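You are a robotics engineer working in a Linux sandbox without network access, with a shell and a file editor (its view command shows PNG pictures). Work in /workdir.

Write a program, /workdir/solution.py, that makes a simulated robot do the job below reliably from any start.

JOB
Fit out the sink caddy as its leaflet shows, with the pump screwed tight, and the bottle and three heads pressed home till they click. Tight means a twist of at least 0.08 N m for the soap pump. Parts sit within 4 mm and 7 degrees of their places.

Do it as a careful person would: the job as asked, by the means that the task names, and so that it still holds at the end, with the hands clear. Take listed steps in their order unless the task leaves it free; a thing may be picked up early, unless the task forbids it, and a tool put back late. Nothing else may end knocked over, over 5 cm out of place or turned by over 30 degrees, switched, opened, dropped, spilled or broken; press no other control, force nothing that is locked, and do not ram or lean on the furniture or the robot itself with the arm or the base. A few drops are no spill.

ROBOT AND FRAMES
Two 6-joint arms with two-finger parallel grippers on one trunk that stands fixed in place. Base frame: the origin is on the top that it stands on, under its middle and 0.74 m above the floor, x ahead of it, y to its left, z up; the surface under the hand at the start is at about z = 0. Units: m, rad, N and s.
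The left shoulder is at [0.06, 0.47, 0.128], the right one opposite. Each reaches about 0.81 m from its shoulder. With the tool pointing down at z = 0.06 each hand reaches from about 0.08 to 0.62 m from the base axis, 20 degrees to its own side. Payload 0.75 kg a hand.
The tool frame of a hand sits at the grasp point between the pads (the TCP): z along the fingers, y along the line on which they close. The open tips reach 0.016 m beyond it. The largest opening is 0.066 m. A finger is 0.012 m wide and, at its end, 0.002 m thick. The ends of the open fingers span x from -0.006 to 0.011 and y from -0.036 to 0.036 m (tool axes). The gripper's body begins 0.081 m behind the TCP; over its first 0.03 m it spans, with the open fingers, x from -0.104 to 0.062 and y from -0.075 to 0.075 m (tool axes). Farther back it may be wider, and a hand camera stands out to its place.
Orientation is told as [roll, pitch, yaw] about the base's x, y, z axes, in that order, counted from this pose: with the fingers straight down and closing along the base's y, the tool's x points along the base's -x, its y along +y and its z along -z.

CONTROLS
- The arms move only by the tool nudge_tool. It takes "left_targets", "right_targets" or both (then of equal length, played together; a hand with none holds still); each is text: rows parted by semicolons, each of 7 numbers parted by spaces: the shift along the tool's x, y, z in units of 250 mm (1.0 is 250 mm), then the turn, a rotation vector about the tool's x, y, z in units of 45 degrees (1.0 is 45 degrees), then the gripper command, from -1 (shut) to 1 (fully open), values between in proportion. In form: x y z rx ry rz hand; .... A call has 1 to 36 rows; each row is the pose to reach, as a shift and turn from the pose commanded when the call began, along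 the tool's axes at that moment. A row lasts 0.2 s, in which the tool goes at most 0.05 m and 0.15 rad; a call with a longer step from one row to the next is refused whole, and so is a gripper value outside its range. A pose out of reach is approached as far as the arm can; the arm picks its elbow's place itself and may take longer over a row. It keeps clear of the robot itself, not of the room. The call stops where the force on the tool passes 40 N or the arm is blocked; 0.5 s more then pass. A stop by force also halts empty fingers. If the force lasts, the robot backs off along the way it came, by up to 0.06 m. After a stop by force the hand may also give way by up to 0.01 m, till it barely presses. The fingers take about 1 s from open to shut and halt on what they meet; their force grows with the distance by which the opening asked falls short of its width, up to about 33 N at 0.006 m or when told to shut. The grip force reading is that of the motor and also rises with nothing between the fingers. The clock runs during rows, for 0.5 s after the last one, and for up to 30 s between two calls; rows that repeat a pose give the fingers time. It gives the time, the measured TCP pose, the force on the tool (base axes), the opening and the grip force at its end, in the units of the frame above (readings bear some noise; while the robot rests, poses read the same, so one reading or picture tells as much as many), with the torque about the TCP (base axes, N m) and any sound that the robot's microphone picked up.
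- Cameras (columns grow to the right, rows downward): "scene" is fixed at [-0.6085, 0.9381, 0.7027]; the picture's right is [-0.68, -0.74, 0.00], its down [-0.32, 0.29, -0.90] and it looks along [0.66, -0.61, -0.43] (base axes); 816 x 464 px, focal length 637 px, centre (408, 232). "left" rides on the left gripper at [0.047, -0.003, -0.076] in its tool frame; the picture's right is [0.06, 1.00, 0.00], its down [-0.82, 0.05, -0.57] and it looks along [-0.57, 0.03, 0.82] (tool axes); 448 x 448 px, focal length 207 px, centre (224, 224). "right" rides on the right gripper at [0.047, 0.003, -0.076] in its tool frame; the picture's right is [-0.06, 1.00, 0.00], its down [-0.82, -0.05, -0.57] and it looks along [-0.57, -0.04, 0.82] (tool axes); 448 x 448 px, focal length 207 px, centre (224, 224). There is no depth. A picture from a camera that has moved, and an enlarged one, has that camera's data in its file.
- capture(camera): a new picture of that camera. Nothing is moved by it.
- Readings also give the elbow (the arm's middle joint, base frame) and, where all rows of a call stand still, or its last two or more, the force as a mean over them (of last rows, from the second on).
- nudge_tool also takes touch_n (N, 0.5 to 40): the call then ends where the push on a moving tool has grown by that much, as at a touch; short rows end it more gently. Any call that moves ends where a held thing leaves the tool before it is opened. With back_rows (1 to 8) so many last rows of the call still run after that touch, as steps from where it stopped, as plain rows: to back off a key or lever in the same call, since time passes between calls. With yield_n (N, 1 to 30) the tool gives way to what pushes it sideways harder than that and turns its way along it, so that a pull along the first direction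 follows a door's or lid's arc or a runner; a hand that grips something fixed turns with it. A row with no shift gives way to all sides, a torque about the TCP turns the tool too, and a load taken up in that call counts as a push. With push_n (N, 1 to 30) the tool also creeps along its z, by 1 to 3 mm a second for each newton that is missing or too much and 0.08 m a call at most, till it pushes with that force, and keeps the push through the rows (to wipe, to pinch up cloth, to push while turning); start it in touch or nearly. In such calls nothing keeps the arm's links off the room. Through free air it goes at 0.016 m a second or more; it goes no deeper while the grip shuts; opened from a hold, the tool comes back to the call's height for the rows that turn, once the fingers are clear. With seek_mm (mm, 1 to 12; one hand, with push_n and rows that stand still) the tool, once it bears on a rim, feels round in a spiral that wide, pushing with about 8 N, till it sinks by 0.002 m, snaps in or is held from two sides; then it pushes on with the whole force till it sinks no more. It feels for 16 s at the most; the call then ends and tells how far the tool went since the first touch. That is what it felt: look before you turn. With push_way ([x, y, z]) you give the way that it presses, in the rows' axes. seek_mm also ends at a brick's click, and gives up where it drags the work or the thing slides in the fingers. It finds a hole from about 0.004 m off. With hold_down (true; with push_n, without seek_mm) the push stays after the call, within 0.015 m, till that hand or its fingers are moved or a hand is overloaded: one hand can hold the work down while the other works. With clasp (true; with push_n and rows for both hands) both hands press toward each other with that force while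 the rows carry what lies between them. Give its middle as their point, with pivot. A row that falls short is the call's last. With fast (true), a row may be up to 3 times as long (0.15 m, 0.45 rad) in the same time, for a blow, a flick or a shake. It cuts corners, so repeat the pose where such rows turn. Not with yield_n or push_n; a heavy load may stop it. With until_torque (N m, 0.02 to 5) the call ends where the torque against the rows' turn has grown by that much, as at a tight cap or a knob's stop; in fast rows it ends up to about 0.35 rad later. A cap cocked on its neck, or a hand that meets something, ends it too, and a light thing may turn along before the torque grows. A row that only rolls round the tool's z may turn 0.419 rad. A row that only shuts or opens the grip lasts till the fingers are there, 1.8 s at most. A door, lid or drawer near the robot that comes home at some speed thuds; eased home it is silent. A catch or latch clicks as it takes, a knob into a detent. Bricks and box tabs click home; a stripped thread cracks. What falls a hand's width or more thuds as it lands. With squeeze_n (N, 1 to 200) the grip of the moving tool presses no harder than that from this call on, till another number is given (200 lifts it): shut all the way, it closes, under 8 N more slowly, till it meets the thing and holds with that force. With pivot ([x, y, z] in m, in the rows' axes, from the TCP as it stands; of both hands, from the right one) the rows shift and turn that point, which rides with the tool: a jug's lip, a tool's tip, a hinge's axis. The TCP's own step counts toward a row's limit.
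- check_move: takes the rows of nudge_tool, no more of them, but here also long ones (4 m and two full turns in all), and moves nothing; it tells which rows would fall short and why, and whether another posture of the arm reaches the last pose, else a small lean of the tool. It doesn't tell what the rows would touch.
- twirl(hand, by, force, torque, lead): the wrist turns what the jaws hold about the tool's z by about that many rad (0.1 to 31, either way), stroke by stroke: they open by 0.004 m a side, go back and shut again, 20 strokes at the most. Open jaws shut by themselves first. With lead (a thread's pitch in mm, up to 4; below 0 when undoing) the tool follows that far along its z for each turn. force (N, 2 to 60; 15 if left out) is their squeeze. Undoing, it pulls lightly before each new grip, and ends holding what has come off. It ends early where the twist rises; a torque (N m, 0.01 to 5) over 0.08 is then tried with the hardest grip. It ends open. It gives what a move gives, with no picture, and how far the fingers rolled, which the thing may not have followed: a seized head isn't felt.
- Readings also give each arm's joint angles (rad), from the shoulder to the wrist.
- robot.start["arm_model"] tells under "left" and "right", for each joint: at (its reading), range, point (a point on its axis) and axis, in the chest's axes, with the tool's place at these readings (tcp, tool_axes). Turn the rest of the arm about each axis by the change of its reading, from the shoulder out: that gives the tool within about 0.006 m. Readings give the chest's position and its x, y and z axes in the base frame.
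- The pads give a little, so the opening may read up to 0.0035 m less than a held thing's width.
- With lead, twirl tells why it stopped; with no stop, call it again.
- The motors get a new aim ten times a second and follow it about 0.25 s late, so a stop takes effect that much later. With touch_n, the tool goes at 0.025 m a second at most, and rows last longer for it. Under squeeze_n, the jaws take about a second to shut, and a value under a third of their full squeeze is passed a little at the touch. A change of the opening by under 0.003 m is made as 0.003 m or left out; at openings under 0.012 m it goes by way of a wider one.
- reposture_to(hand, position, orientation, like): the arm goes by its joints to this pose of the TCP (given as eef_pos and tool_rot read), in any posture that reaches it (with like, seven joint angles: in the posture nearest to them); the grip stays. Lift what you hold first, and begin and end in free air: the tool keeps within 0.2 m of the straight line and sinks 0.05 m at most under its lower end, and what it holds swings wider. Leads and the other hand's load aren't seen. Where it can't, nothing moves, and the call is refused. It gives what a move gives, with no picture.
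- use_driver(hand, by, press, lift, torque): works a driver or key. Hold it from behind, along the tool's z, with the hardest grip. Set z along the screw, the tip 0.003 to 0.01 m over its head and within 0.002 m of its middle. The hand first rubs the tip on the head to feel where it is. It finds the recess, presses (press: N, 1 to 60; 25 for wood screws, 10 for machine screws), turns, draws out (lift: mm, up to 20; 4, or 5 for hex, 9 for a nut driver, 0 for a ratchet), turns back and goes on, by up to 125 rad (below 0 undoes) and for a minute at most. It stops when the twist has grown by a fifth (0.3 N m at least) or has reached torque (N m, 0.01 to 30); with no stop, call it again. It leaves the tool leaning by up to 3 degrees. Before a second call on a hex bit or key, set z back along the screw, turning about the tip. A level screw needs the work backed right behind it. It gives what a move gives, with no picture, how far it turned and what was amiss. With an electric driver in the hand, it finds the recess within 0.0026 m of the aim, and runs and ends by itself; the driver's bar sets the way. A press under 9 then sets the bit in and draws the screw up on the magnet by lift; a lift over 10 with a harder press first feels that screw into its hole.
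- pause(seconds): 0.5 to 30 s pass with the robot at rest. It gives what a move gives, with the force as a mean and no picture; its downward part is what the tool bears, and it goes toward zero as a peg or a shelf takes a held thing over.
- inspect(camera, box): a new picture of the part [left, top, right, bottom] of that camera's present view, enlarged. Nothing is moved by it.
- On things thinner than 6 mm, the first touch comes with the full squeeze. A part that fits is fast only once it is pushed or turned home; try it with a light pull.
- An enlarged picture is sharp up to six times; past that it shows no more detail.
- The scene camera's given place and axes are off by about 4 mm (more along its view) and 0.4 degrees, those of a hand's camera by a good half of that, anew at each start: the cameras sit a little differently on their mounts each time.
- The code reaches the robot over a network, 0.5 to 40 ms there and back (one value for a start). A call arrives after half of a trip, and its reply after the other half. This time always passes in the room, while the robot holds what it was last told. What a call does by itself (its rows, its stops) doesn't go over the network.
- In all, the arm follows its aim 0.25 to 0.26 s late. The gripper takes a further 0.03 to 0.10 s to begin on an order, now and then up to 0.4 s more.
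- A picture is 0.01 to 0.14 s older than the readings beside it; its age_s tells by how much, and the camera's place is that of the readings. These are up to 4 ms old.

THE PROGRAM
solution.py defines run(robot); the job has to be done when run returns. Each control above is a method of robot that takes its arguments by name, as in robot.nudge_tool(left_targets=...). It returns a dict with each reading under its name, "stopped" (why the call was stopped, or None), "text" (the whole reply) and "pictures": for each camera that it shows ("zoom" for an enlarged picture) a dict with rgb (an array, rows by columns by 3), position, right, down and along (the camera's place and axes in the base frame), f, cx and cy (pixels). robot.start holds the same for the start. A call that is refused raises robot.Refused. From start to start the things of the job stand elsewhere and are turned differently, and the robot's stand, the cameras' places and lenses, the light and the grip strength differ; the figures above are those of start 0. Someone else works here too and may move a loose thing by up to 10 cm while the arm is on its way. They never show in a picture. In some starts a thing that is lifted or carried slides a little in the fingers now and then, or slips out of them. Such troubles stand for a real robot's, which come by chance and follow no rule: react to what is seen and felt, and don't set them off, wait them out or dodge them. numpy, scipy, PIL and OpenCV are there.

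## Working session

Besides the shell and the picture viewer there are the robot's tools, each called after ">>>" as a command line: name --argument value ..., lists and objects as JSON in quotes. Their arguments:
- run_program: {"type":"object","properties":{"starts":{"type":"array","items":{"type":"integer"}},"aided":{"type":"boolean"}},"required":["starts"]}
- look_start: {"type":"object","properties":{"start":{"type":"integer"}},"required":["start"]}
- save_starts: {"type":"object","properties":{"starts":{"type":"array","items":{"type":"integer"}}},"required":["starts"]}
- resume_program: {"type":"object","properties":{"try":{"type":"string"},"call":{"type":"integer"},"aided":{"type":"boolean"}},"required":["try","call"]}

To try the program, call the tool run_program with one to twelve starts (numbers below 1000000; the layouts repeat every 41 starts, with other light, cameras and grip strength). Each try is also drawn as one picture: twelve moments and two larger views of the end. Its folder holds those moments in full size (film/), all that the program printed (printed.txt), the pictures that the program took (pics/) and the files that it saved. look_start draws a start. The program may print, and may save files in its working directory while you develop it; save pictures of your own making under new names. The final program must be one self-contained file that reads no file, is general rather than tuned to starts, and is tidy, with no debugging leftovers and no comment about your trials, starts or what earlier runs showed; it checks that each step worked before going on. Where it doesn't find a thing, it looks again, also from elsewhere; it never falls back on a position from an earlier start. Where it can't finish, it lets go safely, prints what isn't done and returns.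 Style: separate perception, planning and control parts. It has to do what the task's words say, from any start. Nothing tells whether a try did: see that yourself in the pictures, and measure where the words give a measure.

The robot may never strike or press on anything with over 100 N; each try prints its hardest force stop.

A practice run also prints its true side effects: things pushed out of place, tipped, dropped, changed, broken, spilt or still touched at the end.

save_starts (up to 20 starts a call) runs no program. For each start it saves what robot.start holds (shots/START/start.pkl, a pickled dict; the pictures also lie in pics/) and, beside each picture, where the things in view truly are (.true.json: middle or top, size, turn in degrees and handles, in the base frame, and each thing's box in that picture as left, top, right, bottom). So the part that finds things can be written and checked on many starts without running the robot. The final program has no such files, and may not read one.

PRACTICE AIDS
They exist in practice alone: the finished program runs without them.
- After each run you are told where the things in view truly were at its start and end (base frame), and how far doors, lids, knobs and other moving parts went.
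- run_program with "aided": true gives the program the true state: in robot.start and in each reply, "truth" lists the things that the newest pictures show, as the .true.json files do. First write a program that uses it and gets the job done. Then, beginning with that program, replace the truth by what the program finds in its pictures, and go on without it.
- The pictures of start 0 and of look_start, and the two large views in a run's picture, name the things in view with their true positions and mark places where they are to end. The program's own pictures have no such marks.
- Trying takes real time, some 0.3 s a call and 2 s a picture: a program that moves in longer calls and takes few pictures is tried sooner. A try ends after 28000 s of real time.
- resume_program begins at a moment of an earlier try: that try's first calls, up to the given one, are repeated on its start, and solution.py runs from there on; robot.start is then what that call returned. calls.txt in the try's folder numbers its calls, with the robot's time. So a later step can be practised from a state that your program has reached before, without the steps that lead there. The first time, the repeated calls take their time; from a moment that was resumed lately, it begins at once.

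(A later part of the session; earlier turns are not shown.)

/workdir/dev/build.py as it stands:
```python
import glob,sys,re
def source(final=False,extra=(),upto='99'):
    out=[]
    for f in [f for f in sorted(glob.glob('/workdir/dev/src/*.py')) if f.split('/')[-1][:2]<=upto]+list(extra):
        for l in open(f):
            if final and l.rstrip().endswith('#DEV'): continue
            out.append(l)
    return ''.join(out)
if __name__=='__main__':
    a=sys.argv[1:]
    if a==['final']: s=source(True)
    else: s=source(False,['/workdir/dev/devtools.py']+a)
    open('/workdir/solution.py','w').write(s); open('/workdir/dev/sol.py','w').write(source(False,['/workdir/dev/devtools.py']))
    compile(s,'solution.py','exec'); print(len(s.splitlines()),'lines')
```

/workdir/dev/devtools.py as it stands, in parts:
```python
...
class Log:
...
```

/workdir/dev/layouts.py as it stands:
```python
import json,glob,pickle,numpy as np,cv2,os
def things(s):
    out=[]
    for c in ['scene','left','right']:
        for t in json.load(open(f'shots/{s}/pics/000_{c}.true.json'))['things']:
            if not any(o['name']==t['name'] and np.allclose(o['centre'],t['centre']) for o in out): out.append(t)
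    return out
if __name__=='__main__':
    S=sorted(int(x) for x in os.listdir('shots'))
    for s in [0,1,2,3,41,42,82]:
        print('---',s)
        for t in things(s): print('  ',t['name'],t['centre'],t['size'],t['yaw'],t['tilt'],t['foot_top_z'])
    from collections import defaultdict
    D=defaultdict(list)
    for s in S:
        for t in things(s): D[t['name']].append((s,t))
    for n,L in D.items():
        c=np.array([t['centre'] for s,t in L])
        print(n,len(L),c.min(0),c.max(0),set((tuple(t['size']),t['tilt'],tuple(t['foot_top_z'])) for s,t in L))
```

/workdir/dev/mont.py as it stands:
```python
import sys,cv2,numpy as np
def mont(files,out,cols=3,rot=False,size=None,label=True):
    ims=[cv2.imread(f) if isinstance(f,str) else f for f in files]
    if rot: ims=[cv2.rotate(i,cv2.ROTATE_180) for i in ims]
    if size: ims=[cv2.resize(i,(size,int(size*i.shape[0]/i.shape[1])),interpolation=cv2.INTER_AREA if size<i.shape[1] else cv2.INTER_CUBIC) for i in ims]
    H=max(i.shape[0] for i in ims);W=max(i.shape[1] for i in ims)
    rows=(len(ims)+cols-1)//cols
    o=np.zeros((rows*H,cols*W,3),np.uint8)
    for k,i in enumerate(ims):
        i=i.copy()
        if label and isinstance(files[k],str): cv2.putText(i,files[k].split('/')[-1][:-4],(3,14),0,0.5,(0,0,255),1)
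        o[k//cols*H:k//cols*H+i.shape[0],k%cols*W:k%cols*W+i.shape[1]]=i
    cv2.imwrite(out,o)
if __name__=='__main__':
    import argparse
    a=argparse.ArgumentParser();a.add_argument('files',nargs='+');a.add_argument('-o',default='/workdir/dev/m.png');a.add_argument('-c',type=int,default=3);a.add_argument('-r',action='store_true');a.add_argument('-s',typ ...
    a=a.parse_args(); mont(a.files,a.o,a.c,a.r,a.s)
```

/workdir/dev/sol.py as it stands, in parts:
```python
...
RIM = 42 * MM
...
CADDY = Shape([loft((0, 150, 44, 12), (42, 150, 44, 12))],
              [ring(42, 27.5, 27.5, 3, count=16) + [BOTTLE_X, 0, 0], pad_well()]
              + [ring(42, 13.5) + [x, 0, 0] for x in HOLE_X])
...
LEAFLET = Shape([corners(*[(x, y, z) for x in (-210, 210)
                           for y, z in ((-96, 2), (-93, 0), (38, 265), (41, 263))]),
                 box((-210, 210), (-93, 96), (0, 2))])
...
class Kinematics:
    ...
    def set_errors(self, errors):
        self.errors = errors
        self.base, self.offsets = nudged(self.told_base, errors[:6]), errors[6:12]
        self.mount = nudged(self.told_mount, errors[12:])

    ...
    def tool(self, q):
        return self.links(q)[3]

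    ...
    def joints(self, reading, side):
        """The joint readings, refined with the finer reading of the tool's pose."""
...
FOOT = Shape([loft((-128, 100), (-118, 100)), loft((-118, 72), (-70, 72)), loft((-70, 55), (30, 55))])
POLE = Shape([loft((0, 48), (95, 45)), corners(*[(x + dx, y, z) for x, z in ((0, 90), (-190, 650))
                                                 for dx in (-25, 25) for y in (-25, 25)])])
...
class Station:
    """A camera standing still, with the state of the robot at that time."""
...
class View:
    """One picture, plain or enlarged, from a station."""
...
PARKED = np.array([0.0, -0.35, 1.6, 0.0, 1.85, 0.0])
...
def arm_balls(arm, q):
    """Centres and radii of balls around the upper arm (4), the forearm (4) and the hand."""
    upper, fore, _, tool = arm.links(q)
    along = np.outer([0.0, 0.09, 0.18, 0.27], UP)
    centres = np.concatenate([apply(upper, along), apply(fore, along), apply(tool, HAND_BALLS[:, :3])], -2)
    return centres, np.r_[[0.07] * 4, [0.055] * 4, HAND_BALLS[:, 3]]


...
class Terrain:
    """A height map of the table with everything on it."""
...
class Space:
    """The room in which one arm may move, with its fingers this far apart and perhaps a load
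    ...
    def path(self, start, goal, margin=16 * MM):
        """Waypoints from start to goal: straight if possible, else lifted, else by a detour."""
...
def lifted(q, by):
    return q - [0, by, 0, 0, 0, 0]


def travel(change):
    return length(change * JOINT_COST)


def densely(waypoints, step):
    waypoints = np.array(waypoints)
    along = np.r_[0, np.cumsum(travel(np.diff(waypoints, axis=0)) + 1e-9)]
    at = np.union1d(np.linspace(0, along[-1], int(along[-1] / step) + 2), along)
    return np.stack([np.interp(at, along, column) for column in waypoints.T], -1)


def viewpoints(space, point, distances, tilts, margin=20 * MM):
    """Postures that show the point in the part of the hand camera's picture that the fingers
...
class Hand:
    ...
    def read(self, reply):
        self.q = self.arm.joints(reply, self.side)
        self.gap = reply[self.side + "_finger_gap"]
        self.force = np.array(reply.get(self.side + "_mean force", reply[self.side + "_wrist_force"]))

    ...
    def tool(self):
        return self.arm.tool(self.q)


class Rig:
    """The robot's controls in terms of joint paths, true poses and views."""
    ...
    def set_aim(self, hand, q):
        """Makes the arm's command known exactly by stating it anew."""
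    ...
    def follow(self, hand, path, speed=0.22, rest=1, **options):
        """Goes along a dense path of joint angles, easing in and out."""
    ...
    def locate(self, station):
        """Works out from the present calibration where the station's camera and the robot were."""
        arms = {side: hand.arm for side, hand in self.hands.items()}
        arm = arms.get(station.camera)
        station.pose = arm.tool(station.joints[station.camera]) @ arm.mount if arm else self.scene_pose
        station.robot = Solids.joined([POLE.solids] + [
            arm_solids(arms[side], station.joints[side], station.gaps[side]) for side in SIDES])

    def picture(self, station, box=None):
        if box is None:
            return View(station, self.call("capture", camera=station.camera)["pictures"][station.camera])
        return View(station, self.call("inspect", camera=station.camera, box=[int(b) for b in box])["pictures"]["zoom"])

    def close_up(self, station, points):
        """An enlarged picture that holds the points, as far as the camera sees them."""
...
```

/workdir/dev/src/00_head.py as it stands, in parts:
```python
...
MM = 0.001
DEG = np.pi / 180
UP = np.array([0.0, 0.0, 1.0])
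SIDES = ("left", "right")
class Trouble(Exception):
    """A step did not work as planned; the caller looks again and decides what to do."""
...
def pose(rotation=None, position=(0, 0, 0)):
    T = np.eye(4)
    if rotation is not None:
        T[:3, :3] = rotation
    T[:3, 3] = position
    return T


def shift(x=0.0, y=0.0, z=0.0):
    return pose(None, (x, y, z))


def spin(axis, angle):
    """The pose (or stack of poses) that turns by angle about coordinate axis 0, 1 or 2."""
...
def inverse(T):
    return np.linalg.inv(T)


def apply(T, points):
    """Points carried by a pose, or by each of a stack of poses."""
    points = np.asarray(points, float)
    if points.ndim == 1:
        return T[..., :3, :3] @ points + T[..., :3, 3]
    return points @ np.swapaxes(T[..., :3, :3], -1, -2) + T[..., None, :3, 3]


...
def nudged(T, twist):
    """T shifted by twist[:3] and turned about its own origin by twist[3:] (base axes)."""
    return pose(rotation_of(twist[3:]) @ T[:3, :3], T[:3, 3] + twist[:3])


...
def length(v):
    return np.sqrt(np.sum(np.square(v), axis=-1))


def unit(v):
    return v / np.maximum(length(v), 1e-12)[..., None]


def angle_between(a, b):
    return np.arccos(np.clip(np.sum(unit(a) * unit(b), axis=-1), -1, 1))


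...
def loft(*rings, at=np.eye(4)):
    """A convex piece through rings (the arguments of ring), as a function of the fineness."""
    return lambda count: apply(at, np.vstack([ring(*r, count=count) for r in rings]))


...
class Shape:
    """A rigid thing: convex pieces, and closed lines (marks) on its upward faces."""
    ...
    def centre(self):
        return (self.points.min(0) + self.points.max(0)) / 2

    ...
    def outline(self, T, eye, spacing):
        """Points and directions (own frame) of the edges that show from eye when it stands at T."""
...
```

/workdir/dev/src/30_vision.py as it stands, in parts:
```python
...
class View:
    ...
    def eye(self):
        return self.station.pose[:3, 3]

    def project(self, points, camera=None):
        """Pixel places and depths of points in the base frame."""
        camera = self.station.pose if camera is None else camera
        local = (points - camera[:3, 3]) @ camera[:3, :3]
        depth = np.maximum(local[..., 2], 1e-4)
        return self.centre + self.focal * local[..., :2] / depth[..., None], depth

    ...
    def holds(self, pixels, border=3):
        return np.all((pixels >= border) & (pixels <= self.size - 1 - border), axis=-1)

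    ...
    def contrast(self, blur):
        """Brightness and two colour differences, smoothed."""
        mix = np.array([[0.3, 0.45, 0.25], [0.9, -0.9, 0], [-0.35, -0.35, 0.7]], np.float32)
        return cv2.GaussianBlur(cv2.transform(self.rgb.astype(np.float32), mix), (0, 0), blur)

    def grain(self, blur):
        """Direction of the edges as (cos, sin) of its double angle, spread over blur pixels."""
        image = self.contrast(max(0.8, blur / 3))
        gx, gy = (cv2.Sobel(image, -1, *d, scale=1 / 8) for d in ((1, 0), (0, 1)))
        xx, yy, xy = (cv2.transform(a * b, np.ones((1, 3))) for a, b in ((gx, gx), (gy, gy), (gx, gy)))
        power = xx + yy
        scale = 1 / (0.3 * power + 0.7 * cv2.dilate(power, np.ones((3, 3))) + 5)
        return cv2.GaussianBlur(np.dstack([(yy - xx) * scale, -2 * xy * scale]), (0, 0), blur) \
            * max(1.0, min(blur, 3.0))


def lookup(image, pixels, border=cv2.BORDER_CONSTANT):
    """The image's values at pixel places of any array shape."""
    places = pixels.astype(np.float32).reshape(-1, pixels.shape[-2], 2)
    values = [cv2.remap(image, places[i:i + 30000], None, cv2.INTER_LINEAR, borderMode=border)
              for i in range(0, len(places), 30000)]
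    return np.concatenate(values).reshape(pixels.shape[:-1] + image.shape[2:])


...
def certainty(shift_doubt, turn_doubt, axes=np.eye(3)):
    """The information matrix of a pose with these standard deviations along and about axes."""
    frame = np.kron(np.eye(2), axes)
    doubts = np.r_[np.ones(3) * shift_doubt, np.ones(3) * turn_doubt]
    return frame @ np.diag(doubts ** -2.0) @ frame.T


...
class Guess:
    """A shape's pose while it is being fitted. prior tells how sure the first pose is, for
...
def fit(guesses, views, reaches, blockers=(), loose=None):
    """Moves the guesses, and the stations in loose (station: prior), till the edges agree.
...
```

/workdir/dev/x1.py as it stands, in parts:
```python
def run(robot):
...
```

>>> run_program --starts '[0,7]' --aided true

```text
start 0: the program ran to its end; ended at 119 s after 111 calls; force stops 0; side effects: none; picture: runs/013_start0/film.png
truly, at the start (base frame, m): sink caddy middle [0.373, 0.043, 0.021], turned -85.0 degrees; caddy divider middle [0.391, 0.422, 0.032], turned -98.0 degrees; caddy divider middle [0.385, 0.378, 0.032], turned -98.0 degrees; washing-up pad middle [0.208, 0.243, 0.013], turned -88.0 degrees; washing-up pad middle [0.08, 0.143, 0.013], turned -88.0 degrees; washing-up pad middle [0.239, 0.026, 0.013], turned 166.0 degrees; dish brush handle middle [0.36, -0.154, 0.054], turned -66.0 degrees; cup brush handle middle [0.287, -0.175, 0.064], turned -64.0 degrees; dish soap bottle middle [0.212, 0.497, 0.027], turned 81.0 degrees; soap pump middle [0.276, 0.289, 0.017], turned -80.0 degrees; pump head middle [0.106, 0.269, 0.011], turned 79.0 degrees; dish brush head middle [0.368, -0.226, 0.022], turned -173.0 degrees; cup brush head middle [0.237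, -0.346, 0.02], turned -19.0 degrees; caddy leaflet middle [0.559, 0.087, 0.133], turned -88.0 degrees; packing block middle [0.385, 0.378, 0.034], turned -98.0 degrees
truly, at the end (base frame, m): sink caddy middle [0.373, 0.043, 0.021], turned -85.0 degrees; caddy divider middle [0.391, 0.422, 0.032], turned -98.0 degrees; caddy divider middle [0.385, 0.378, 0.032], turned -98.0 degrees; washing-up pad middle [0.208, 0.243, 0.013], turned -88.0 degrees; washing-up pad middle [0.08, 0.143, 0.013], turned -88.0 degrees; washing-up pad middle [0.239, 0.026, 0.013], turned 166.0 degrees; dish brush handle middle [0.36, -0.154, 0.054], turned -66.0 degrees; cup brush handle middle [0.287, -0.175, 0.064], turned -64.0 degrees; dish soap bottle middle [0.212, 0.497, 0.027], turned 81.0 degrees; soap pump middle [0.276, 0.289, 0.017], turned -80.0 degrees; pump head middle [0.106, 0.269, 0.011], turned 79.0 degrees; dish brush head middle [0.368, -0.226, 0.022], turned -173.0 degrees; cup brush head middle [0.237, -0.346, 0.02], turned -19.0 degrees; packing block middle [0.385, 0.378, 0.034], turned -98.0 degrees
105
60

start 7: the program ran to its end; ended at 120 s after 112 calls; force stops 0; side effects: none; picture: runs/013_start7/film.png
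truly, at the start (base frame, m): sink caddy middle [0.352, -0.1, 0.021], turned -89.0 degrees; caddy divider middle [0.312, 0.218, 0.032], turned -89.0 degrees; caddy divider middle [0.313, 0.173, 0.032], turned -89.0 degrees; washing-up pad middle [0.044, 0.221, 0.013], turned -163.0 degrees; washing-up pad middle [0.466, -0.069, 0.013], turned -170.0 degrees; washing-up pad middle [0.185, 0.307, 0.013], turned 113.0 degrees; dish brush handle middle [0.269, -0.321, 0.054], turned -103.0 degrees; cup brush handle middle [0.34, -0.333, 0.064], turned -123.0 degrees; dish soap bottle middle [0.187, 0.123, 0.027], turned -51.0 degrees; soap pump middle [0.134, -0.07, 0.017], turned -75.0 degrees; pump head middle [0.225, -0.063, 0.011], turned -43.0 degrees; dish brush head middle [0.237, -0.185, 0.022], turned 161.0 degrees; cup brush head middle [0.434, -0.373, 0.02], turned 139.0 degrees; packing block middle [0.313, 0.173, 0.034], turned -89.0 degrees
truly, at the end (base frame, m): sink caddy middle [0.352, -0.1, 0.021], turned -89.0 degrees; caddy divider middle [0.312, 0.218, 0.032], turned -89.0 degrees; caddy divider middle [0.313, 0.173, 0.032], turned -89.0 degrees; washing-up pad middle [0.044, 0.221, 0.013], turned -163.0 degrees; washing-up pad middle [0.466, -0.069, 0.013], turned -170.0 degrees; washing-up pad middle [0.185, 0.307, 0.013], turned 113.0 degrees; dish brush handle middle [0.269, -0.321, 0.054], turned -103.0 degrees; cup brush handle middle [0.34, -0.333, 0.064], turned -123.0 degrees; dish soap bottle middle [0.187, 0.123, 0.027], turned -51.0 degrees; soap pump middle [0.134, -0.07, 0.017], turned -75.0 degrees; pump head middle [0.225, -0.063, 0.011], turned -43.0 degrees; dish brush head middle [0.237, -0.185, 0.022], turned 161.0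 degrees; cup brush head middle [0.434, -0.373, 0.02], turned 139.0 degrees; packing block middle [0.313, 0.173, 0.034], turned -89.0 degrees
47
136
```

```bash
cd /workdir; cat > dev/off.py <<'E'
import sys; sys.path.insert(0,'/workdir/dev')
from sol import *
from mont import mont
from layouts import things
class Fake:
    Refused=Exception
    def __init__(s,start): s.start=start
def load(run):
    st,rec,start=pickle.load(open(run+'/st.pkl','rb')); rig=Rig(Fake(start)); out=[]
    for cam,j,g,vs in st:
        S=Station(cam,j,g); rig.locate(S)
        out.append((S,[View(S,dict(rgb=r,f=f,cx=c[0]+.5,cy=c[1]+.5)) for r,f,c in vs]))
    return rig,out,rec
def truth(run): return things(int(run.rstrip('/').split('start')[1])%41)
def bgr(v): return v.rgb[...,::-1].copy()
E
python3 - <<'E'
import sys; sys.path.insert(0,'dev')
from off import *
rig,st,rec=load('runs/013_start7')
mont([bgr(v[0]) for S,v in st[1:7]+st[16:22]]+[bgr(v[1]) for S,v in st[7:13]],'dev/m.png',6,True,260)
for side,p,aim,q,stop in rec[2:16]: print(side,aim,(q-aim)*1e3,np.sign(aim-p))
E
```

```text
left [ 0.23 -0.49  1.89  0.09  2.08  0.26] [-1.62  9.46 -0.92 -4.77 -7.57  0.23] [0. 0. 0. 0. 0. 0.]
left [ 0.15 -0.12  1.47  0.02  1.92  0.15] [ 0.1  -0.6  18.86  4.72  3.69 -3.61] [0. 0. 0. 0. 0. 0.]
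left [-0.19 -0.01  1.23  0.25  1.73 -0.14] [ 0.81  2.66 15.   -4.19  4.68  0.49] [0. 0. 0. 0. 0. 0.]
left [ 0.61  0.32  0.74  0.01  1.77 -2.52] [-4.23 -1.63 28.03  1.32 -5.51  0.25] [0. 0. 0. 0. 0. 0.]
left [ 1.06  0.21  0.85 -0.13  2.01 -2.14] [-2.29 25.1   7.56  4.19 -6.77  1.64] [0. 0. 0. 0. 0. 0.]
left [ 1.64  0.01  1.12 -0.15  2.02 -1.57] [-2.29 21.73  4.7   4.03 -0.05  3.32] [0. 0. 0. 0. 0. 0.]
left [ 1.54  0.21  1.58 -0.8   1.03 -1.82] [ 2.18  4.93  0.61  5.93  3.05 -1.65] [0. 0. 0. 0. 0. 0.]
left [ 1.58  0.59  0.91 -0.73  1.5  -2.65] [-3.2   2.08 22.08  4.   -5.93  3.95] [0. 0. 0. 0. 0. 0.]
left [ 0.94  0.16  1.44  0.27  1.   -1.72] [ 3.69 30.46  1.07 -4.31  4.76 -1.04] [0. 0. 0. 0. 0. 0.]
left [ 1.16 -0.08  1.94 -0.17  0.49 -2.92] [-1.36 22.65  3.97 -4.16  2.72  4.62] [0. 0. 0. 0. 0. 0.]
left [1.04 0.18 1.36 0.08 1.05 0.47] [ 2.37  5.25 16.51  0.96 -0.48 -5.18] [0. 0. 0. 0. 0. 0.]
left [ 1.31  0.18  1.42 -0.36  1.04  1.89] [-4.39 18.96  6.19  5.2   0.6  -1.34] [0. 0. 0. 0. 0. 0.]
left [ 1.48  0.62  0.74 -0.57  1.58  2.42] [-3.21  1.65 23.4   8.81 -7.96  2.19] [0. 0. 0. 0. 0. 0.]
left [0.98 0.53 0.72 0.16 1.55 1.5 ] [-0.55 30.77 16.26 -0.25  1.1  -0.52] [0. 0. 0. 0. 0. 0.]
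```

View /workdir/dev/m.png

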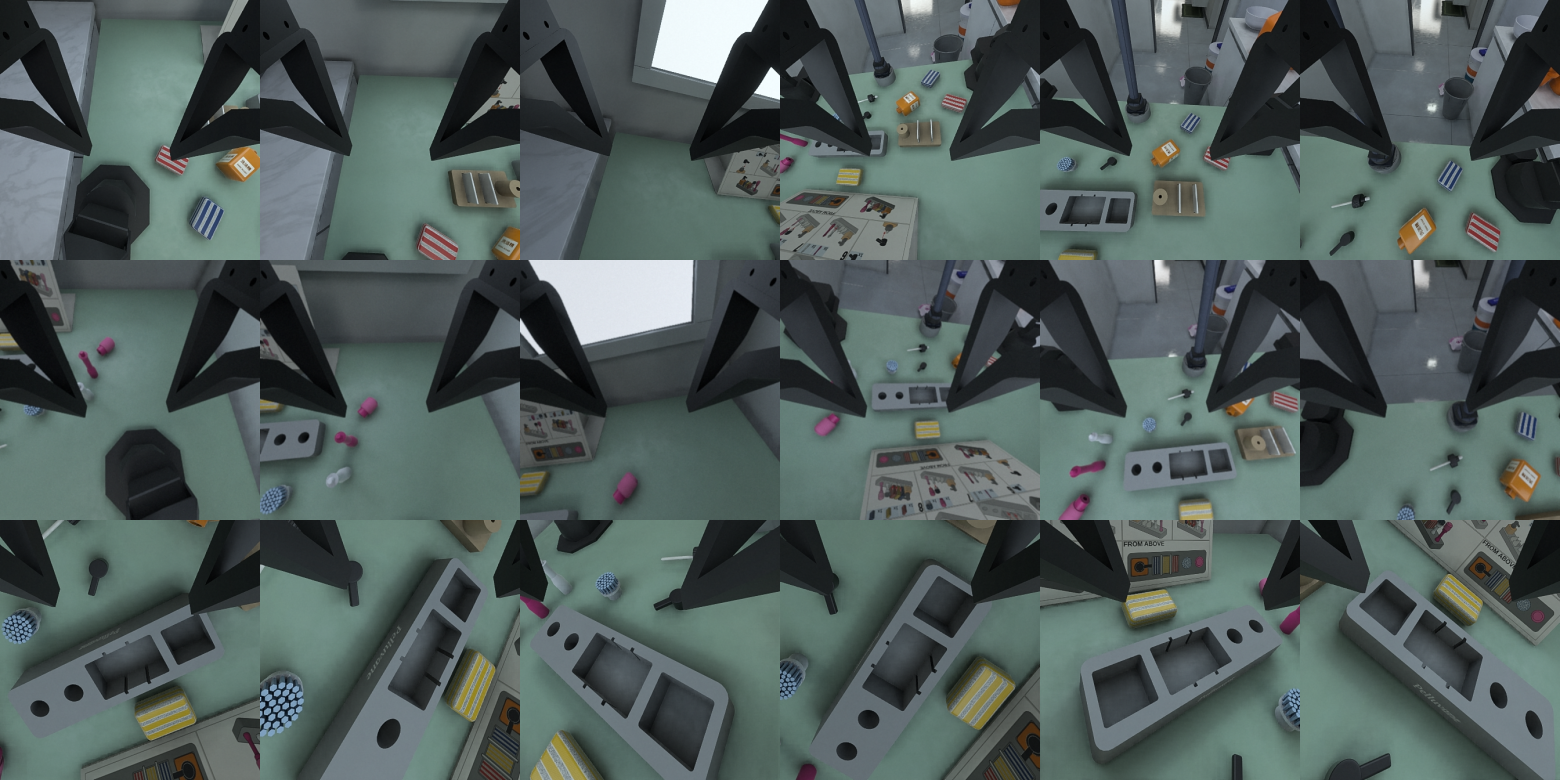

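```bash
cd /workdir; cat > dev/src/35_calibration.py <<'E'


# ======================================================================================
# Perception: finding the caddy and calibrating the arms on it
# ======================================================================================

FIXED = certainty(1e-6, 1e-6)


def grain_of(image, blur):
    """Direction of the edges as (cos, sin) of its double angle, spread over blur pixels."""
    gx, gy = (cv2.Sobel(image, -1, *d, scale=1 / 8) for d in ((1, 0), (0, 1)))
    xx, yy, xy = (cv2.transform(a * b, np.ones((1, 3))) for a, b in ((gx, gx), (gy, gy), (gx, gy)))
    power = xx + yy
    scale = 1 / (0.3 * power + 0.7 * cv2.dilate(power, np.ones((3, 3))) + 3)
    return cv2.GaussianBlur(np.dstack([(yy - xx) * scale, -2 * xy * scale]), (0, 0), blur) * min(max(blur, 1), 3)


def match_caddy(view, centre, span, yaws):
    """The best fit of the caddy's top in a plan view made from the picture: merit and pose."""
    cell, half = 3 * MM, 54
    x, y = (centre[i] + cell * np.arange(-int(span[i] / cell) - half, int(span[i] / cell) + half + 1) for i in (0, 1))
    pixels, depth = view.project(np.stack(np.broadcast_arrays(x, y[:, None], RIM), -1))
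    plan = lookup(view.contrast(0.7), pixels, cv2.BORDER_REPLICATE)
    grain = grain_of(plan, 1.6) * (view.holds(pixels) & (depth > 0.05))[..., None].astype(np.float32)
    points, ways = CADDY.outline(np.eye(4), UP, cell)
    points, ways = points[points[:, 2] > RIM / 2], ways[points[:, 2] > RIM / 2]
    weights = np.where(np.abs(points[:, 1]) < 40 * MM, 1.0, 0.5)
    best = (0.0, None)
    for yaw in yaws:
        columns, rows = np.round(apply(spin(2, yaw), points)[:, :2] / cell + half).astype(int).T
        angle = 2 * (np.arctan2(ways[:, 1], ways[:, 0]) + yaw)
        template = np.zeros((2 * half + 1, 2 * half + 1, 2), np.float32)
        np.add.at(template, (rows, columns), np.c_[np.cos(angle), np.sin(angle)] * weights[:, None] / weights.sum())
        _, merit, _, (i, j) = cv2.minMaxLoc(cv2.matchTemplate(np.clip(grain, -0.5, 0.5), template, cv2.TM_CCORR))
        if merit > best[0]:
            best = (merit, shift(x[i + half], y[j + half]) @ spin(2, yaw))
    return best


@dataclass
class Sighting:
    """Where a hand camera stood in the caddy's frame at these joint readings. weight turns a
    miss (in the camera's axes) into standard deviations."""
    side: str
    q: np.ndarray
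    camera: np.ndarray
    weight: np.ndarray


def sight_caddy(views, caddy, reaches):
    """Fits the camera of these views to the caddy; None if the edges do not agree."""
    station = views[0].station
    told = station.pose
    guess = Guess(CADDY, caddy, FIXED)
    information = fit([guess], views, reaches, loose={station: certainty(20 * MM, 4 * DEG)})[station]
    camera, station.pose = station.pose, told
    if guess.support < 0.62 or guess.seen < 0.7:
        return None
    axes = np.kron(np.eye(2), camera[:3, :3])
    doubt = np.linalg.inv(axes.T @ information @ axes + np.eye(6)) + np.linalg.inv(certainty(0.25 * MM, 0.05 * DEG))
    return Sighting(station.camera, station.joints[station.camera], inverse(caddy) @ camera,
                    np.linalg.inv(np.linalg.cholesky(doubt)))


def calibrate(arms, sightings, caddy):
    """Sets the errors of both arms so that they explain the sightings. Returns the caddy's pose
    and each sighting's miss in standard deviations."""
    expected = np.tile([5 * MM] * 3 + [0.01] * 3 + [0.03] * 6 + [2 * MM] * 3 + [0.005] * 3, 2)
    told = {side: [s for s in sightings if s.side == side] for side in SIDES}

    def misses(values):
        found = []
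        placed = nudged(caddy, np.array([values[36], values[37], 0, 0, 0, values[38]]))
        for side, errors in zip(SIDES, values[:36].reshape(2, 18)):
            arms[side].set_errors(errors)
            if told[side]:
                cameras = arms[side].tool(np.array([s.q for s in told[side]])) @ arms[side].mount
                gaps = inverse(cameras) @ placed @ np.array([s.camera for s in told[side]])
                twists = np.c_[gaps[:, :3, 3], gaps[:, 2, 1], gaps[:, 0, 2], gaps[:, 1, 0]]
                found += [s.weight @ twist for s, twist in zip(told[side], twists)]
        return placed, np.array(found)

    def cost(values):
        found = misses(values)[1]
        return np.r_[(found / (1 + np.sum(found ** 2, 1, keepdims=True) / 40) ** 0.25).ravel(), values[:36] / expected]

    start = np.r_[arms["left"].errors, arms["right"].errors, 0, 0, 0]
    placed, found = misses(least_squares(cost, start, x_scale=0.01, max_nfev=25).x)
    return placed, length(found)
E
python3 - <<'E'
import re
s=open('/workdir/dev/src/30_vision.py').read()
a=s.index('    def grain(self, blur):'); b=s.index('def lookup(')
s=s[:a].rstrip()+'\n\n\n'+s[b:]
open('/workdir/dev/src/30_vision.py','w').write(s)
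E
python3 dev/build.py; cat > dev/t10.py <<'E'
from off import *
for run in sys.argv[1:]:
    rig,st,rec=load(run); t=[t for t in truth(run) if t['name']=='sink caddy'][0]; print(t['centre'],t['yaw'])
    sv=st[1:7]+st[16:22]; t0=time.time()
    M=[match_caddy(v[0],(0.3,0),(0.22,0.36),np.arange(72)*5*DEG) for S,v in sv]; print(time.time()-t0)
    for (m,T),(S,v) in zip(M,sv):
        s=sight_caddy(v[:1],T,np.array([12,8,5,3])*MM)
        print(S.camera,round(m,3),T[:2,3]*1e3,round(np.degrees(np.arctan2(T[1,0],T[0,0]))),s is not None)
    caddy=max(M,key=lambda m:m[0])[1]; arms={s:h.arm for s,h in rig.hands.items()}; SS=[]
    for S,v in st[7:16]+st[22:]+sv:
        rig.locate(S); t0=time.time()
        s=sight_caddy(v,caddy,np.array([5,3,2,1.5])*MM); how='direct'
        if s is None:
            m,T=match_caddy(v[0],caddy[:2,3],(0.07,0.07),np.arctan2(caddy[1,0],caddy[0,0])+np.arange(-4,5)*2.5*DEG); how='match %.2f'%m
            if m>0.1: s=sight_caddy(v,T,np.array([12,8,5,3,2,1.5])*MM)
        if s is not None: SS.append(s); caddy,mis=calibrate(arms,SS,caddy)
        print(S.camera,how,s is not None,round(time.time()-t0,2))
    print(mis,caddy[:2,3]*1e3,np.degrees(np.arctan2(caddy[1,0],caddy[0,0])))
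    for a in arms.values(): print(a.errors*1e3)
E
python3 dev/t10.py runs/013_start7
```

```text
1048 lines
[0.352, -0.1, 0.021] -89.0
4.329061031341553
left 0.169 [ 87. 234.] -35 False
left 0.178 [336. 138.] -75 False
left 0.167 [462. 132.] 95 False
left 0.217 [ 369. -105.] -90 False
left 0.33 [ 366. -111.] -90 True
left 0.182 [180. 309.] 75 False
right 0.155 [ 324. -318.] -155 False
right 0.182 [345. -84.] -90 True
right 0.174 [ 444. -171.] 95 False
right 0.345 [ 342. -111.] -90 False
right 0.413 [ 342. -114.] -90 True
right 0.145 [174. 108.] 115 False
left match 0.36 True 0.25
left direct True 0.1
left direct True 0.1
left direct True 0.11
left direct True 0.11
left direct True 0.11
left direct True 0.11
left direct True 0.1
left direct True 0.1
right match 0.42 True 0.27
right direct True 0.16
right direct True 0.11
right direct True 0.12
right direct True 0.13
right direct True 0.13
right direct True 0.12
right direct True 0.14
right direct True 0.13
left match 0.06 False 0.03
left match 0.06 False 0.06
left match 0.05 False 0.06
left direct True 0.12
left direct True 0.11
left match 0.01 False 0.03
right match 0.06 False 0.04
right direct True 0.13
right match 0.06 False 0.07
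right direct True 0.15
right direct True 0.13
right match 0.02 False 0.03
[0.56 3.52 2.72 2.86 2.52 2.46 2.52 1.87 2.79 3.82 1.71 2.34 3.05 1.77 1.77 1.98 1.38 2.34 5.16 2.71 5.47 3.5  0.84] [353.64 -97.82] -88.0664721844022
[  0.95   0.68   2.71  -1.6   10.73   1.6  -14.44   1.49  -3.08  16.91  29.48 -14.04  -2.19   0.7   -0.6   -1.55  -0.58   0.23]
[ -0.95  -0.68   1.79  -2.75  10.55   1.98  17.79  -0.5   -7.43 -24.15 -26.59  12.5    0.76  -2.6    2.58   2.32  -1.09   1.11]
```

```bash
cd /workdir; cat > dev/src/80_explore.py <<'E'


# ======================================================================================
# Control: moving about and looking
# ======================================================================================

class Explorer:
    """Moves the arms through free space and keeps the model of the table up to date."""

    def __init__(self, robot):
        self.rig = Rig(robot)
        self.hands = list(self.rig.hands.values())
        self.fixtures = [(POLE, np.eye(4))] + [(FOOT, hand.arm.base) for hand in self.hands]
        self.terrain = Terrain(self.fixtures, unexplored=True)

    def space(self, hand):
        other = self.rig.other(hand)
        return Space(hand.arm, self.terrain, arm_balls(other.arm, other.q))

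    def go(self, hand, q):
        path = self.space(hand).path(hand.q, q)
        reply = self.rig.follow(hand, path)
        REC.append((hand.side, path, hand.aim, hand.q, reply["stopped"]))  #DEV
        if reply["stopped"]:
            self.rig.set_aim(hand, hand.q)
            raise Trouble(reply["stopped"])

    def rise(self):
        for hand in self.hands:
            self.rig.set_aim(hand, lifted(hand.q, 0.03))
            self.rig.follow(hand, densely([hand.q, lifted(hand.q, 0.25)], 0.02))
        for hand in self.hands:
            self.go(hand, PARKED)

    def survey(self, hand, variant=0):
        """Overviews of this arm's half of the table: per station a plain and two enlarged ones."""
        sign = 1 if hand.side == "left" else -1
        found = []
        for x, y in ((0.1, 0.42), (0.31, 0.42), (0.52, 0.42), (0.52, 0.14), (0.31, 0.14), (0.1, 0.14)):
            point = np.array([x + 0.05 * np.sin(2 * variant), sign * (y - 0.1 * np.sin(variant)), 0.02])
            q, cameras = viewpoints(self.space(hand), point, (0.36, 0.42), np.array([0, 12, 24, 34]) * DEG)
            if len(q):
                cost = 0.15 * travel(q - hand.q) + angle_between(cameras[:, :3, 3] - point, UP) \
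                    + 2 * np.abs(cameras[:, variant % 2, 0])
                self.go(hand, q[np.argmin(cost)])
                station = self.rig.station(hand.side)
                found.append([self.rig.picture(station, box) for box in (None, (0, 0, 236, 236), (212, 0, 448, 236))])
        self.go(hand, PARKED)
        return found

    def study_caddy(self, hand, caddy, sightings):
        """Views the caddy in widely different postures; returns its pose after calibrating."""
        arms = {h.side: h.arm for h in self.hands}
        top = apply(caddy, RIM * UP)
        q, cameras = viewpoints(self.space(hand), top, (0.22, 0.32, 0.44), np.array([0, 20, 38, 50]) * DEG)
        worth = (0.6 + 0.4 * np.abs(cameras[:, :3, 0] @ caddy[:3, 0])) / length(cameras[:, :3, 3] - top) ** 0.3
        chosen = [q[np.argmax(worth)]]
        while len(chosen) < 11:
            chosen.append(q[np.argmax(travel(q[:, None] - chosen).min(1) * worth)])
        index = 0
        while chosen:
            self.go(hand, chosen.pop(index))
            station = self.rig.station(hand.side)
            known = sum(s.side == hand.side for s in sightings) >= 2
            outline = apply(caddy, CADDY.points * [1.1, 1.3, 1])
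            views = [self.rig.close_up(station, outline) if known else self.rig.picture(station)]
            KEPT.append(views)  #DEV
            sighting = locate_on_caddy(views, caddy, known)
            if sighting:
                sightings.append(sighting)
                caddy = calibrate(arms, sightings, caddy)[0]
            index = np.argmin(travel(np.array(chosen) - hand.q)) if chosen else 0
        self.go(hand, PARKED)
        return caddy

    def get_bearings(self):
        """Finds the caddy and calibrates both arms. Returns the caddy's pose and the overviews."""
        for variant in range(4):
            overviews = [views for hand in self.hands for views in self.survey(hand, variant)]
            caddy = find_caddy(overviews)
            if caddy is None:
                continue
            sightings = []
            for hand in self.hands:
                caddy = self.study_caddy(hand, caddy, sightings)
            caddy, misses = calibrate({h.side: h.arm for h in self.hands}, sightings, caddy)
            print("calibration", variant, [sum(s.side == side for s in sightings) for side in SIDES], misses.round(1))  #DEV
            if all(sum(s.side == side and miss < 7 for s, miss in zip(sightings, misses)) >= 8 for side in SIDES):
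                for views in overviews:
                    self.rig.locate(views[0].station)
                return caddy, overviews
            for hand in self.hands:
                hand.arm.set_errors(np.zeros(18))
        raise Trouble("the caddy was not found")
E
python3 - <<'E'
s=open('/workdir/dev/src/35_calibration.py').read()
s=s.replace('''def calibrate(arms''','''def find_caddy(overviews):
    """The caddy's pose according to the overview that shows it best, or None."""
    matches = [(*match_caddy(views[0], (0.3, 0), (0.24, 0.38), np.arange(72) * 5 * DEG), views) for views in overviews]
    for merit, caddy, views in sorted(matches, key=lambda match: -match[0])[:5]:
        sighting = sight_caddy(views, caddy, np.array([12, 8, 5, 3, 2]) * MM) if merit > 0.1 else None
        if sighting:
            return caddy
    return None


def locate_on_caddy(views, caddy, trusted):
    """A sighting from these views; the caddy is searched for unless the camera's pose is trusted."""
    sighting = sight_caddy(views, caddy, np.array([6, 4, 2.5, 1.5]) * MM) if trusted else None
    if sighting is None:
        yaws = np.arctan2(caddy[1, 0], caddy[0, 0]) + np.arange(-4, 5) * 2.5 * DEG
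        merit, near = match_caddy(views[0], caddy[:2, 3], (0.08, 0.08), yaws)
        if merit > 0.1:
            sighting = sight_caddy(views, near, np.array([12, 8, 5, 3, 2, 1.5]) * MM)
    return sighting


def calibrate(arms''')
open('/workdir/dev/src/35_calibration.py','w').write(s)
E
cat >> dev/devtools.py <<'E'


REC = []; KEPT = []


def dump(rig, groups, name='st.pkl', **extra):
    st = [(v[0].station.camera, v[0].station.joints, v[0].station.gaps, [(w.rgb, w.focal, w.centre) for w in v]) for v in groups]
    pickle.dump((st, REC, rig.robot.start, dict(errors={s: h.arm.errors for s, h in rig.hands.items()}, **extra)), open(name, 'wb'))
E
cat > dev/x2.py <<'E'


def run(robot):
    sys.path.insert(0, '/workdir/dev'); os.system('true')
    cwd = os.getcwd(); start = int(cwd.split('start')[-1]); os.chdir('/workdir'); from layouts import things; TT = things(start % 41); os.chdir(cwd)
    robot = Log(robot); cv2.setNumThreads(1)
    ex = Explorer(robot); rig = ex.rig; ex.rise(); t0 = time.process_time()
    caddy, ov = ex.get_bearings(); print('cpu', time.process_time() - t0)
    dump(rig, ov + KEPT, caddy=caddy)
    if start not in CLOSE: return
    obst = []
    for t in TT:
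        c = np.array(t['centre']); s = np.array(t['size']) * 1e3 / 2
        if t['name'] == 'caddy leaflet': obst.append((LEAFLET, shift(c[0], c[1]) @ spin(2, t['yaw'] * DEG))); continue
        r = max(s[:2]) if t['name'] != 'sink caddy' else None
        obst.append((CADDY, caddy) if r is None else (Shape([loft((0, max(r, 30)), (c[2] * 2e3 + 5, max(r, 30)))]), shift(c[0], c[1])))
    ex.terrain = Terrain(ex.fixtures + obst); G = []; names = []
    for h in ex.hands:
        for t in sorted(TT, key=lambda t: t['centre'][1]):
            c = np.array(t['centre'])
            if (c[1] > 0) != (h.side == 'left') or t['name'] in ('sink caddy',) or t['name'] == 'caddy divider' and 'caddy divider' in names: continue
            big = t['name'] == 'caddy leaflet'; rad = max(t['size']) / 2 + 0.012
            q, cams = viewpoints(ex.space(h), c, (0.33, 0.42) if big else (0.19, 0.24), np.array([0, 30, 55, 68]) * DEG)
            d = unit(cams[:, :3, 3] - c); ch = [int(np.argmax(d[:, 2] - 0.02 * travel(q - h.q)))]
            for k in range(3): ch.append(int(np.argmax(angle_between(d[:, None], d[ch]).min(1) - 0.03 * travel(q - h.q))))
            for k in ch:
                try: ex.go(h, q[k])
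                except Trouble as e: print(e); continue
                S = rig.station(h.side); G.append([rig.close_up(S, c + rad * np.vstack([np.eye(3), -np.eye(3)]))]); names.append(t['name'])
        ex.go(h, PARKED)
    dump(rig, G, 'close.pkl', names=names, caddy=caddy)


CLOSE = (0, 12, 21)
E
python3 - <<'E'
s=open('/workdir/dev/off.py').read()
s=s.replace("def load(run):\n    st,rec,start=pickle.load(open(run+'/st.pkl','rb')); rig=Rig(Fake(start)); out=[]","def load(run,name='st'):\n    st,rec,start,X=pickle.load(open(f'{run}/{name}.pkl','rb')); rig=Rig(Fake(start)); out=[]\n    for s,e in X['errors'].items(): rig.hands[s].arm.set_errors(e)")
s=s.replace("return rig,out,rec","X['rec']=rec; return rig,out,X")
open('/workdir/dev/off.py','w').write(s)
E
python3 dev/build.py dev/x2.py
```

```text
1205 lines
```

>>> run_program --starts '[0,12,21,15]'

```text
start 0: the program crashed; ended at 158 s after 99 calls; force stops 0; side effects: none; picture: runs/014_start0/film.png
truly, at the start (base frame, m): sink caddy middle [0.373, 0.043, 0.021], turned -85.0 degrees; caddy divider middle [0.391, 0.422, 0.032], turned -98.0 degrees; caddy divider middle [0.385, 0.378, 0.032], turned -98.0 degrees; washing-up pad middle [0.208, 0.243, 0.013], turned -88.0 degrees; washing-up pad middle [0.08, 0.143, 0.013], turned -88.0 degrees; washing-up pad middle [0.239, 0.026, 0.013], turned 166.0 degrees; dish brush handle middle [0.36, -0.154, 0.054], turned -66.0 degrees; cup brush handle middle [0.287, -0.175, 0.064], turned -64.0 degrees; dish soap bottle middle [0.212, 0.497, 0.027], turned 81.0 degrees; soap pump middle [0.276, 0.289, 0.017], turned -80.0 degrees; pump head middle [0.106, 0.269, 0.011], turned 79.0 degrees; dish brush head middle [0.368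, -0.226, 0.022], turned -173.0 degrees; cup brush head middle [0.237, -0.346, 0.02], turned -19.0 degrees; caddy leaflet middle [0.559, 0.087, 0.133], turned -88.0 degrees; packing block middle [0.385, 0.378, 0.034], turned -98.0 degrees
truly, at the end (base frame, m): sink caddy middle [0.373, 0.043, 0.021], turned -85.0 degrees; caddy divider middle [0.391, 0.422, 0.032], turned -98.0 degrees; caddy divider middle [0.385, 0.378, 0.032], turned -98.0 degrees; washing-up pad middle [0.208, 0.243, 0.013], turned -88.0 degrees; washing-up pad middle [0.08, 0.143, 0.013], turned -88.0 degrees; washing-up pad middle [0.239, 0.026, 0.013], turned 166.0 degrees; dish brush handle middle [0.36, -0.154, 0.054], turned -66.0 degrees; cup brush handle middle [0.287, -0.175, 0.064], turned -64.0 degrees; dish soap bottle middle [0.212, 0.497, 0.027], turned 81.0 degrees; soap pump middle [0.276, 0.289, 0.017], turned -80.0 degrees; pump head middle [0.106, 0.269, 0.011], turned 79.0 degrees; dish brush head middle [0.368, -0.226, 0.022], turned -173.0 degrees; cup brush head middle [0.237, -0.346, 0.02], turned -19.0 degrees; packing block middle [0.385, 0.378, 0.034], turned -98.0 degrees; caddy leaflet middle [0.559, 0.087, 0.133], turned -88.0 degrees
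Traceback (most recent call last):
  File "solution.py", line 1179, in run
    caddy, ov = ex.get_bearings(); print('cpu', time.process_time() - t0)
                ~~~~~~~~~~~~~~~^^
  File "solution.py", line 1121, in get_bearings
    caddy = self.study_caddy(hand, caddy, sightings)
  File "solution.py", line 1098, in study_caddy
    self.go(hand, chosen.pop(index))
    ~~~~~~~^^^^^^^^^^^^^^^^^^^^^^^^^
  File "solution.py", line 1062, in go
    raise Trouble(reply["stopped"])
<run_path>.Trouble: stopped in row 6 (right hand): the arm was blocked (upper arm on something outside); the commanded pose is now the measured one

start 12: the program ran to its end; ended at 453 s after 212 calls; force stops 0; side effects: none; picture: runs/014_start12/film.png
truly, at the start (base frame, m): sink caddy middle [0.441, -0.013, 0.021], turned 88.0 degrees; caddy divider middle [0.41, 0.295, 0.032], turned -90.0 degrees; caddy divider middle [0.41, 0.25, 0.032], turned -90.0 degrees; washing-up pad middle [0.31, 0.206, 0.013], turned -68.0 degrees; washing-up pad middle [0.314, 0.416, 0.013], turned 80.0 degrees; washing-up pad middle [0.326, 0.05, 0.013], turned -179.0 degrees; dish brush handle middle [0.452, -0.251, 0.054], turned -93.0 degrees; cup brush handle middle [0.517, -0.326, 0.064], turned -104.0 degrees; dish soap bottle middle [0.171, -0.008, 0.027], turned -25.0 degrees; soap pump middle [0.236, 0.149, 0.017], turned 82.0 degrees; pump head middle [0.375, -0.234, 0.011], turned 28.0 degrees; dish brush head middle [0.14, -0.249, 0.022], turned -112.0 degrees; cup brush head middle [0.324, -0.137, 0.02], turned 18.0 degrees; packing block middle [0.41, 0.25, 0.034], turned -90.0 degrees; caddy leaflet middle [0.618, -0.048, 0.133], turned -91.0 degrees
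truly, at the end (base frame, m): sink caddy middle [0.42, -0.034, 0.021], turned 89.0 degrees; caddy divider middle [0.41, 0.295, 0.032], turned -90.0 degrees; caddy divider middle [0.41, 0.25, 0.032], turned -90.0 degrees; washing-up pad middle [0.31, 0.206, 0.013], turned -68.0 degrees; washing-up pad middle [0.314, 0.416, 0.013], turned 80.0 degrees; washing-up pad middle [0.326, 0.05, 0.013], turned -179.0 degrees; dish brush handle middle [0.452, -0.251, 0.054], turned -93.0 degrees; cup brush handle middle [0.517, -0.326, 0.064], turned -104.0 degrees; dish soap bottle middle [0.171, -0.008, 0.027], turned -25.0 degrees; soap pump middle [0.236, 0.149, 0.017], turned 82.0 degrees; pump head middle [0.375, -0.234, 0.011], turned 28.0 degrees; dish brush head middle [0.14, -0.249, 0.022], turned -112.0 degrees; cup brush head middle [0.324, -0.137, 0.02], turned 18.0 degrees; packing block middle [0.41, 0.25, 0.034], turned -90.0 degrees
calibration 0 [11, 11] [1.4 1.8 2.4 4.2 2.2 2.9 1.9 2.7 2.7 2.7 3.9 2.5 0.9 1.5 6.  3.9 3.7 2.  2.7 3.1 4.8 2.1]
cpu 8.500356041

start 21: the program crashed; ended at 332 s after 169 calls; force stops 0; side effects: caddy base is still touched; picture: runs/014_start21/film.png
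truly, at the start (base frame, m): sink caddy middle [0.289, 0.086, 0.021], turned -91.0 degrees; caddy divider middle [0.353, 0.399, 0.032], turned -76.0 degrees; caddy divider middle [0.364, 0.355, 0.032], turned -76.0 degrees; washing-up pad middle [0.403, 0.196, 0.013], turned 143.0 degrees; washing-up pad middle [0.237, 0.349, 0.013], turned -41.0 degrees; washing-up pad middle [0.401, 0.07, 0.013], turned 33.0 degrees; dish brush handle middle [0.333, -0.141, 0.054], turned -104.0 degrees; cup brush handle middle [0.418, -0.301, 0.064], turned -65.0 degrees; dish soap bottle middle [0.186, 0.149, 0.027], turned -107.0 degrees; soap pump middle [0.012, 0.136, 0.017], turned 108.0 degrees; pump head middle [0.088, 0.053, 0.011], turned -49.0 degrees; dish brush head middle [0.12, -0.049, 0.022], turned 155.0 degrees; cup brush head middle [0.229, -0.131, 0.02], turned -21.0 degrees; caddy leaflet middle [0.56, 0.082, 0.133], turned -92.0 degrees; packing block middle [0.364, 0.355, 0.034], turned -76.0 degrees
truly, at the end (base frame, m): sink caddy middle [0.289, 0.086, 0.021], turned -91.0 degrees; caddy divider middle [0.353, 0.399, 0.032], turned -76.0 degrees; caddy divider middle [0.364, 0.355, 0.032], turned -76.0 degrees; washing-up pad middle [0.403, 0.196, 0.013], turned 143.0 degrees; washing-up pad middle [0.237, 0.349, 0.013], turned -41.0 degrees; washing-up pad middle [0.401, 0.07, 0.013], turned 33.0 degrees; dish brush handle middle [0.333, -0.141, 0.054], turned -104.0 degrees; cup brush handle middle [0.418, -0.301, 0.064], turned -65.0 degrees; dish soap bottle middle [0.186, 0.149, 0.027], turned -107.0 degrees; soap pump middle [0.012, 0.136, 0.017], turned 108.0 degrees; pump head middle [0.088, 0.053, 0.011], turned -49.0 degrees; dish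 brush head middle [0.12, -0.049, 0.022], turned 155.0 degrees; cup brush head middle [0.229, -0.131, 0.02], turned -21.0 degrees; packing block middle [0.364, 0.355, 0.034], turned -76.0 degrees; caddy leaflet middle [0.56, 0.082, 0.133], turned -92.0 degrees
calibration 0 [11, 11] [ 2.2  3.1 25.6 41.4  1.2  2.4  2.3  3.9  2.1  0.7  3.2 40.   1.1  3.4  3.8  1.8  4.7  1.6  2.7  8.4  2.2  2.1]
cpu 8.791273447
there is no free way for the arm
there is no free way for the arm
there is no free way for the arm
there is no free way for the arm
Traceback (most recent call last):
  File "solution.py", line 1201, in run
    ex.go(h, PARKED)
    ~~~~~^^^^^^^^^^^
  File "solution.py", line 1057, in go
    path = self.space(hand).path(hand.q, q)
  File "solution.py", line 893, in path
    raise Trouble("there is no free way for the arm")
<run_path>.Trouble: there is no free way for the arm

start 15: the program crashed; ended at 110 s after 81 calls; force stops 0; side effects: none; picture: runs/014_start15/film.png
truly, at the start (base frame, m): sink caddy middle [0.261, -0.009, 0.021], turned -173.0 degrees; caddy divider middle [0.355, 0.436, 0.032], turned -69.0 degrees; caddy divider middle [0.371, 0.394, 0.032], turned -69.0 degrees; washing-up pad middle [0.248, 0.187, 0.013], turned 79.0 degrees; washing-up pad middle [0.073, 0.294, 0.013], turned -152.0 degrees; washing-up pad middle [0.36, 0.134, 0.013], turned -2.0 degrees; dish brush handle middle [0.311, -0.152, 0.054], turned -112.0 degrees; cup brush handle middle [0.382, -0.143, 0.064], turned -55.0 degrees; dish soap bottle middle [0.134, 0.163, 0.027], turned 120.0 degrees; soap pump middle [0.384, 0.252, 0.017], turned 38.0 degrees; pump head middle [0.108, -0.149, 0.011], turned -77.0 degrees; dish brush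 head middle [0.436, -0.24, 0.022], turned 156.0 degrees; cup brush head middle [0.222, -0.33, 0.02], turned 41.0 degrees; caddy leaflet middle [0.566, 0.07, 0.133], turned -92.0 degrees; packing block middle [0.371, 0.394, 0.034], turned -69.0 degrees
truly, at the end (base frame, m): sink caddy middle [0.261, -0.009, 0.021], turned -173.0 degrees; caddy divider middle [0.355, 0.436, 0.032], turned -69.0 degrees; caddy divider middle [0.371, 0.394, 0.032], turned -69.0 degrees; washing-up pad middle [0.248, 0.187, 0.013], turned 79.0 degrees; washing-up pad middle [0.073, 0.294, 0.013], turned -152.0 degrees; washing-up pad middle [0.36, 0.134, 0.013], turned -2.0 degrees; dish brush handle middle [0.311, -0.152, 0.054], turned -112.0 degrees; cup brush handle middle [0.382, -0.143, 0.064], turned -55.0 degrees; dish soap bottle middle [0.134, 0.163, 0.027], turned 120.0 degrees; soap pump middle [0.384, 0.252, 0.017], turned 38.0 degrees; pump head middle [0.108, -0.149, 0.011], turned -77.0 degrees; dish brush head middle [0.436, -0.24, 0.022], turned 156.0 degrees; cup brush head middle [0.222, -0.33, 0.02], turned 41.0 degrees; caddy leaflet middle [0.566, 0.07, 0.133], turned -92.0 degrees; packing block middle [0.371, 0.394, 0.034], turned -69.0 degrees
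Traceback (most recent call last):
  File "solution.py", line 1179, in run
    caddy, ov = ex.get_bearings(); print('cpu', time.process_time() - t0)
                ~~~~~~~~~~~~~~~^^
  File "solution.py", line 1121, in get_bearings
    caddy = self.study_caddy(hand, caddy, sightings)
  File "solution.py", line 1098, in study_caddy
    self.go(hand, chosen.pop(index))
    ~~~~~~~^^^^^^^^^^^^^^^^^^^^^^^^^
  File "solution.py", line 1057, in go
    path = self.space(hand).path(hand.q, q)
  File "solution.py", line 893, in path
    raise Trouble("there is no free way for the arm")
<run_path>.Trouble: there is no free way for the arm
```

```bash
cd /workdir; tail -3 runs/014_start0/calls.txt | cut -c1-400; tail -4 runs/014_start21/calls.txt | cut -c1-300; ls runs/014_start0/film runs/014_start0; python3 dev/mont.py $(ls runs/014_start0/film/* | tail -1) $(ls runs/014_start21/film/* | tail -1) -c 2
```

```text
97 155.1 s inspect
98 156.9 s nudge_tool
99 157.7 s reposture_to
166 320.6 s inspect
167 328.5 s nudge_tool
168 332.0 s nudge_tool
169 332.1 s inspect
runs/014_start0:
calls.txt
film
film.png
pics
printed.txt
solution.py

runs/014_start0/film:
00_0s.png
01_11s.png
02_23s.png
03_34s.png
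04_46s.png
05_68s.png
06_84s.png
07_100s.png
08_119s.png
09_128s.png
10_148s.png
11_158s.png
```

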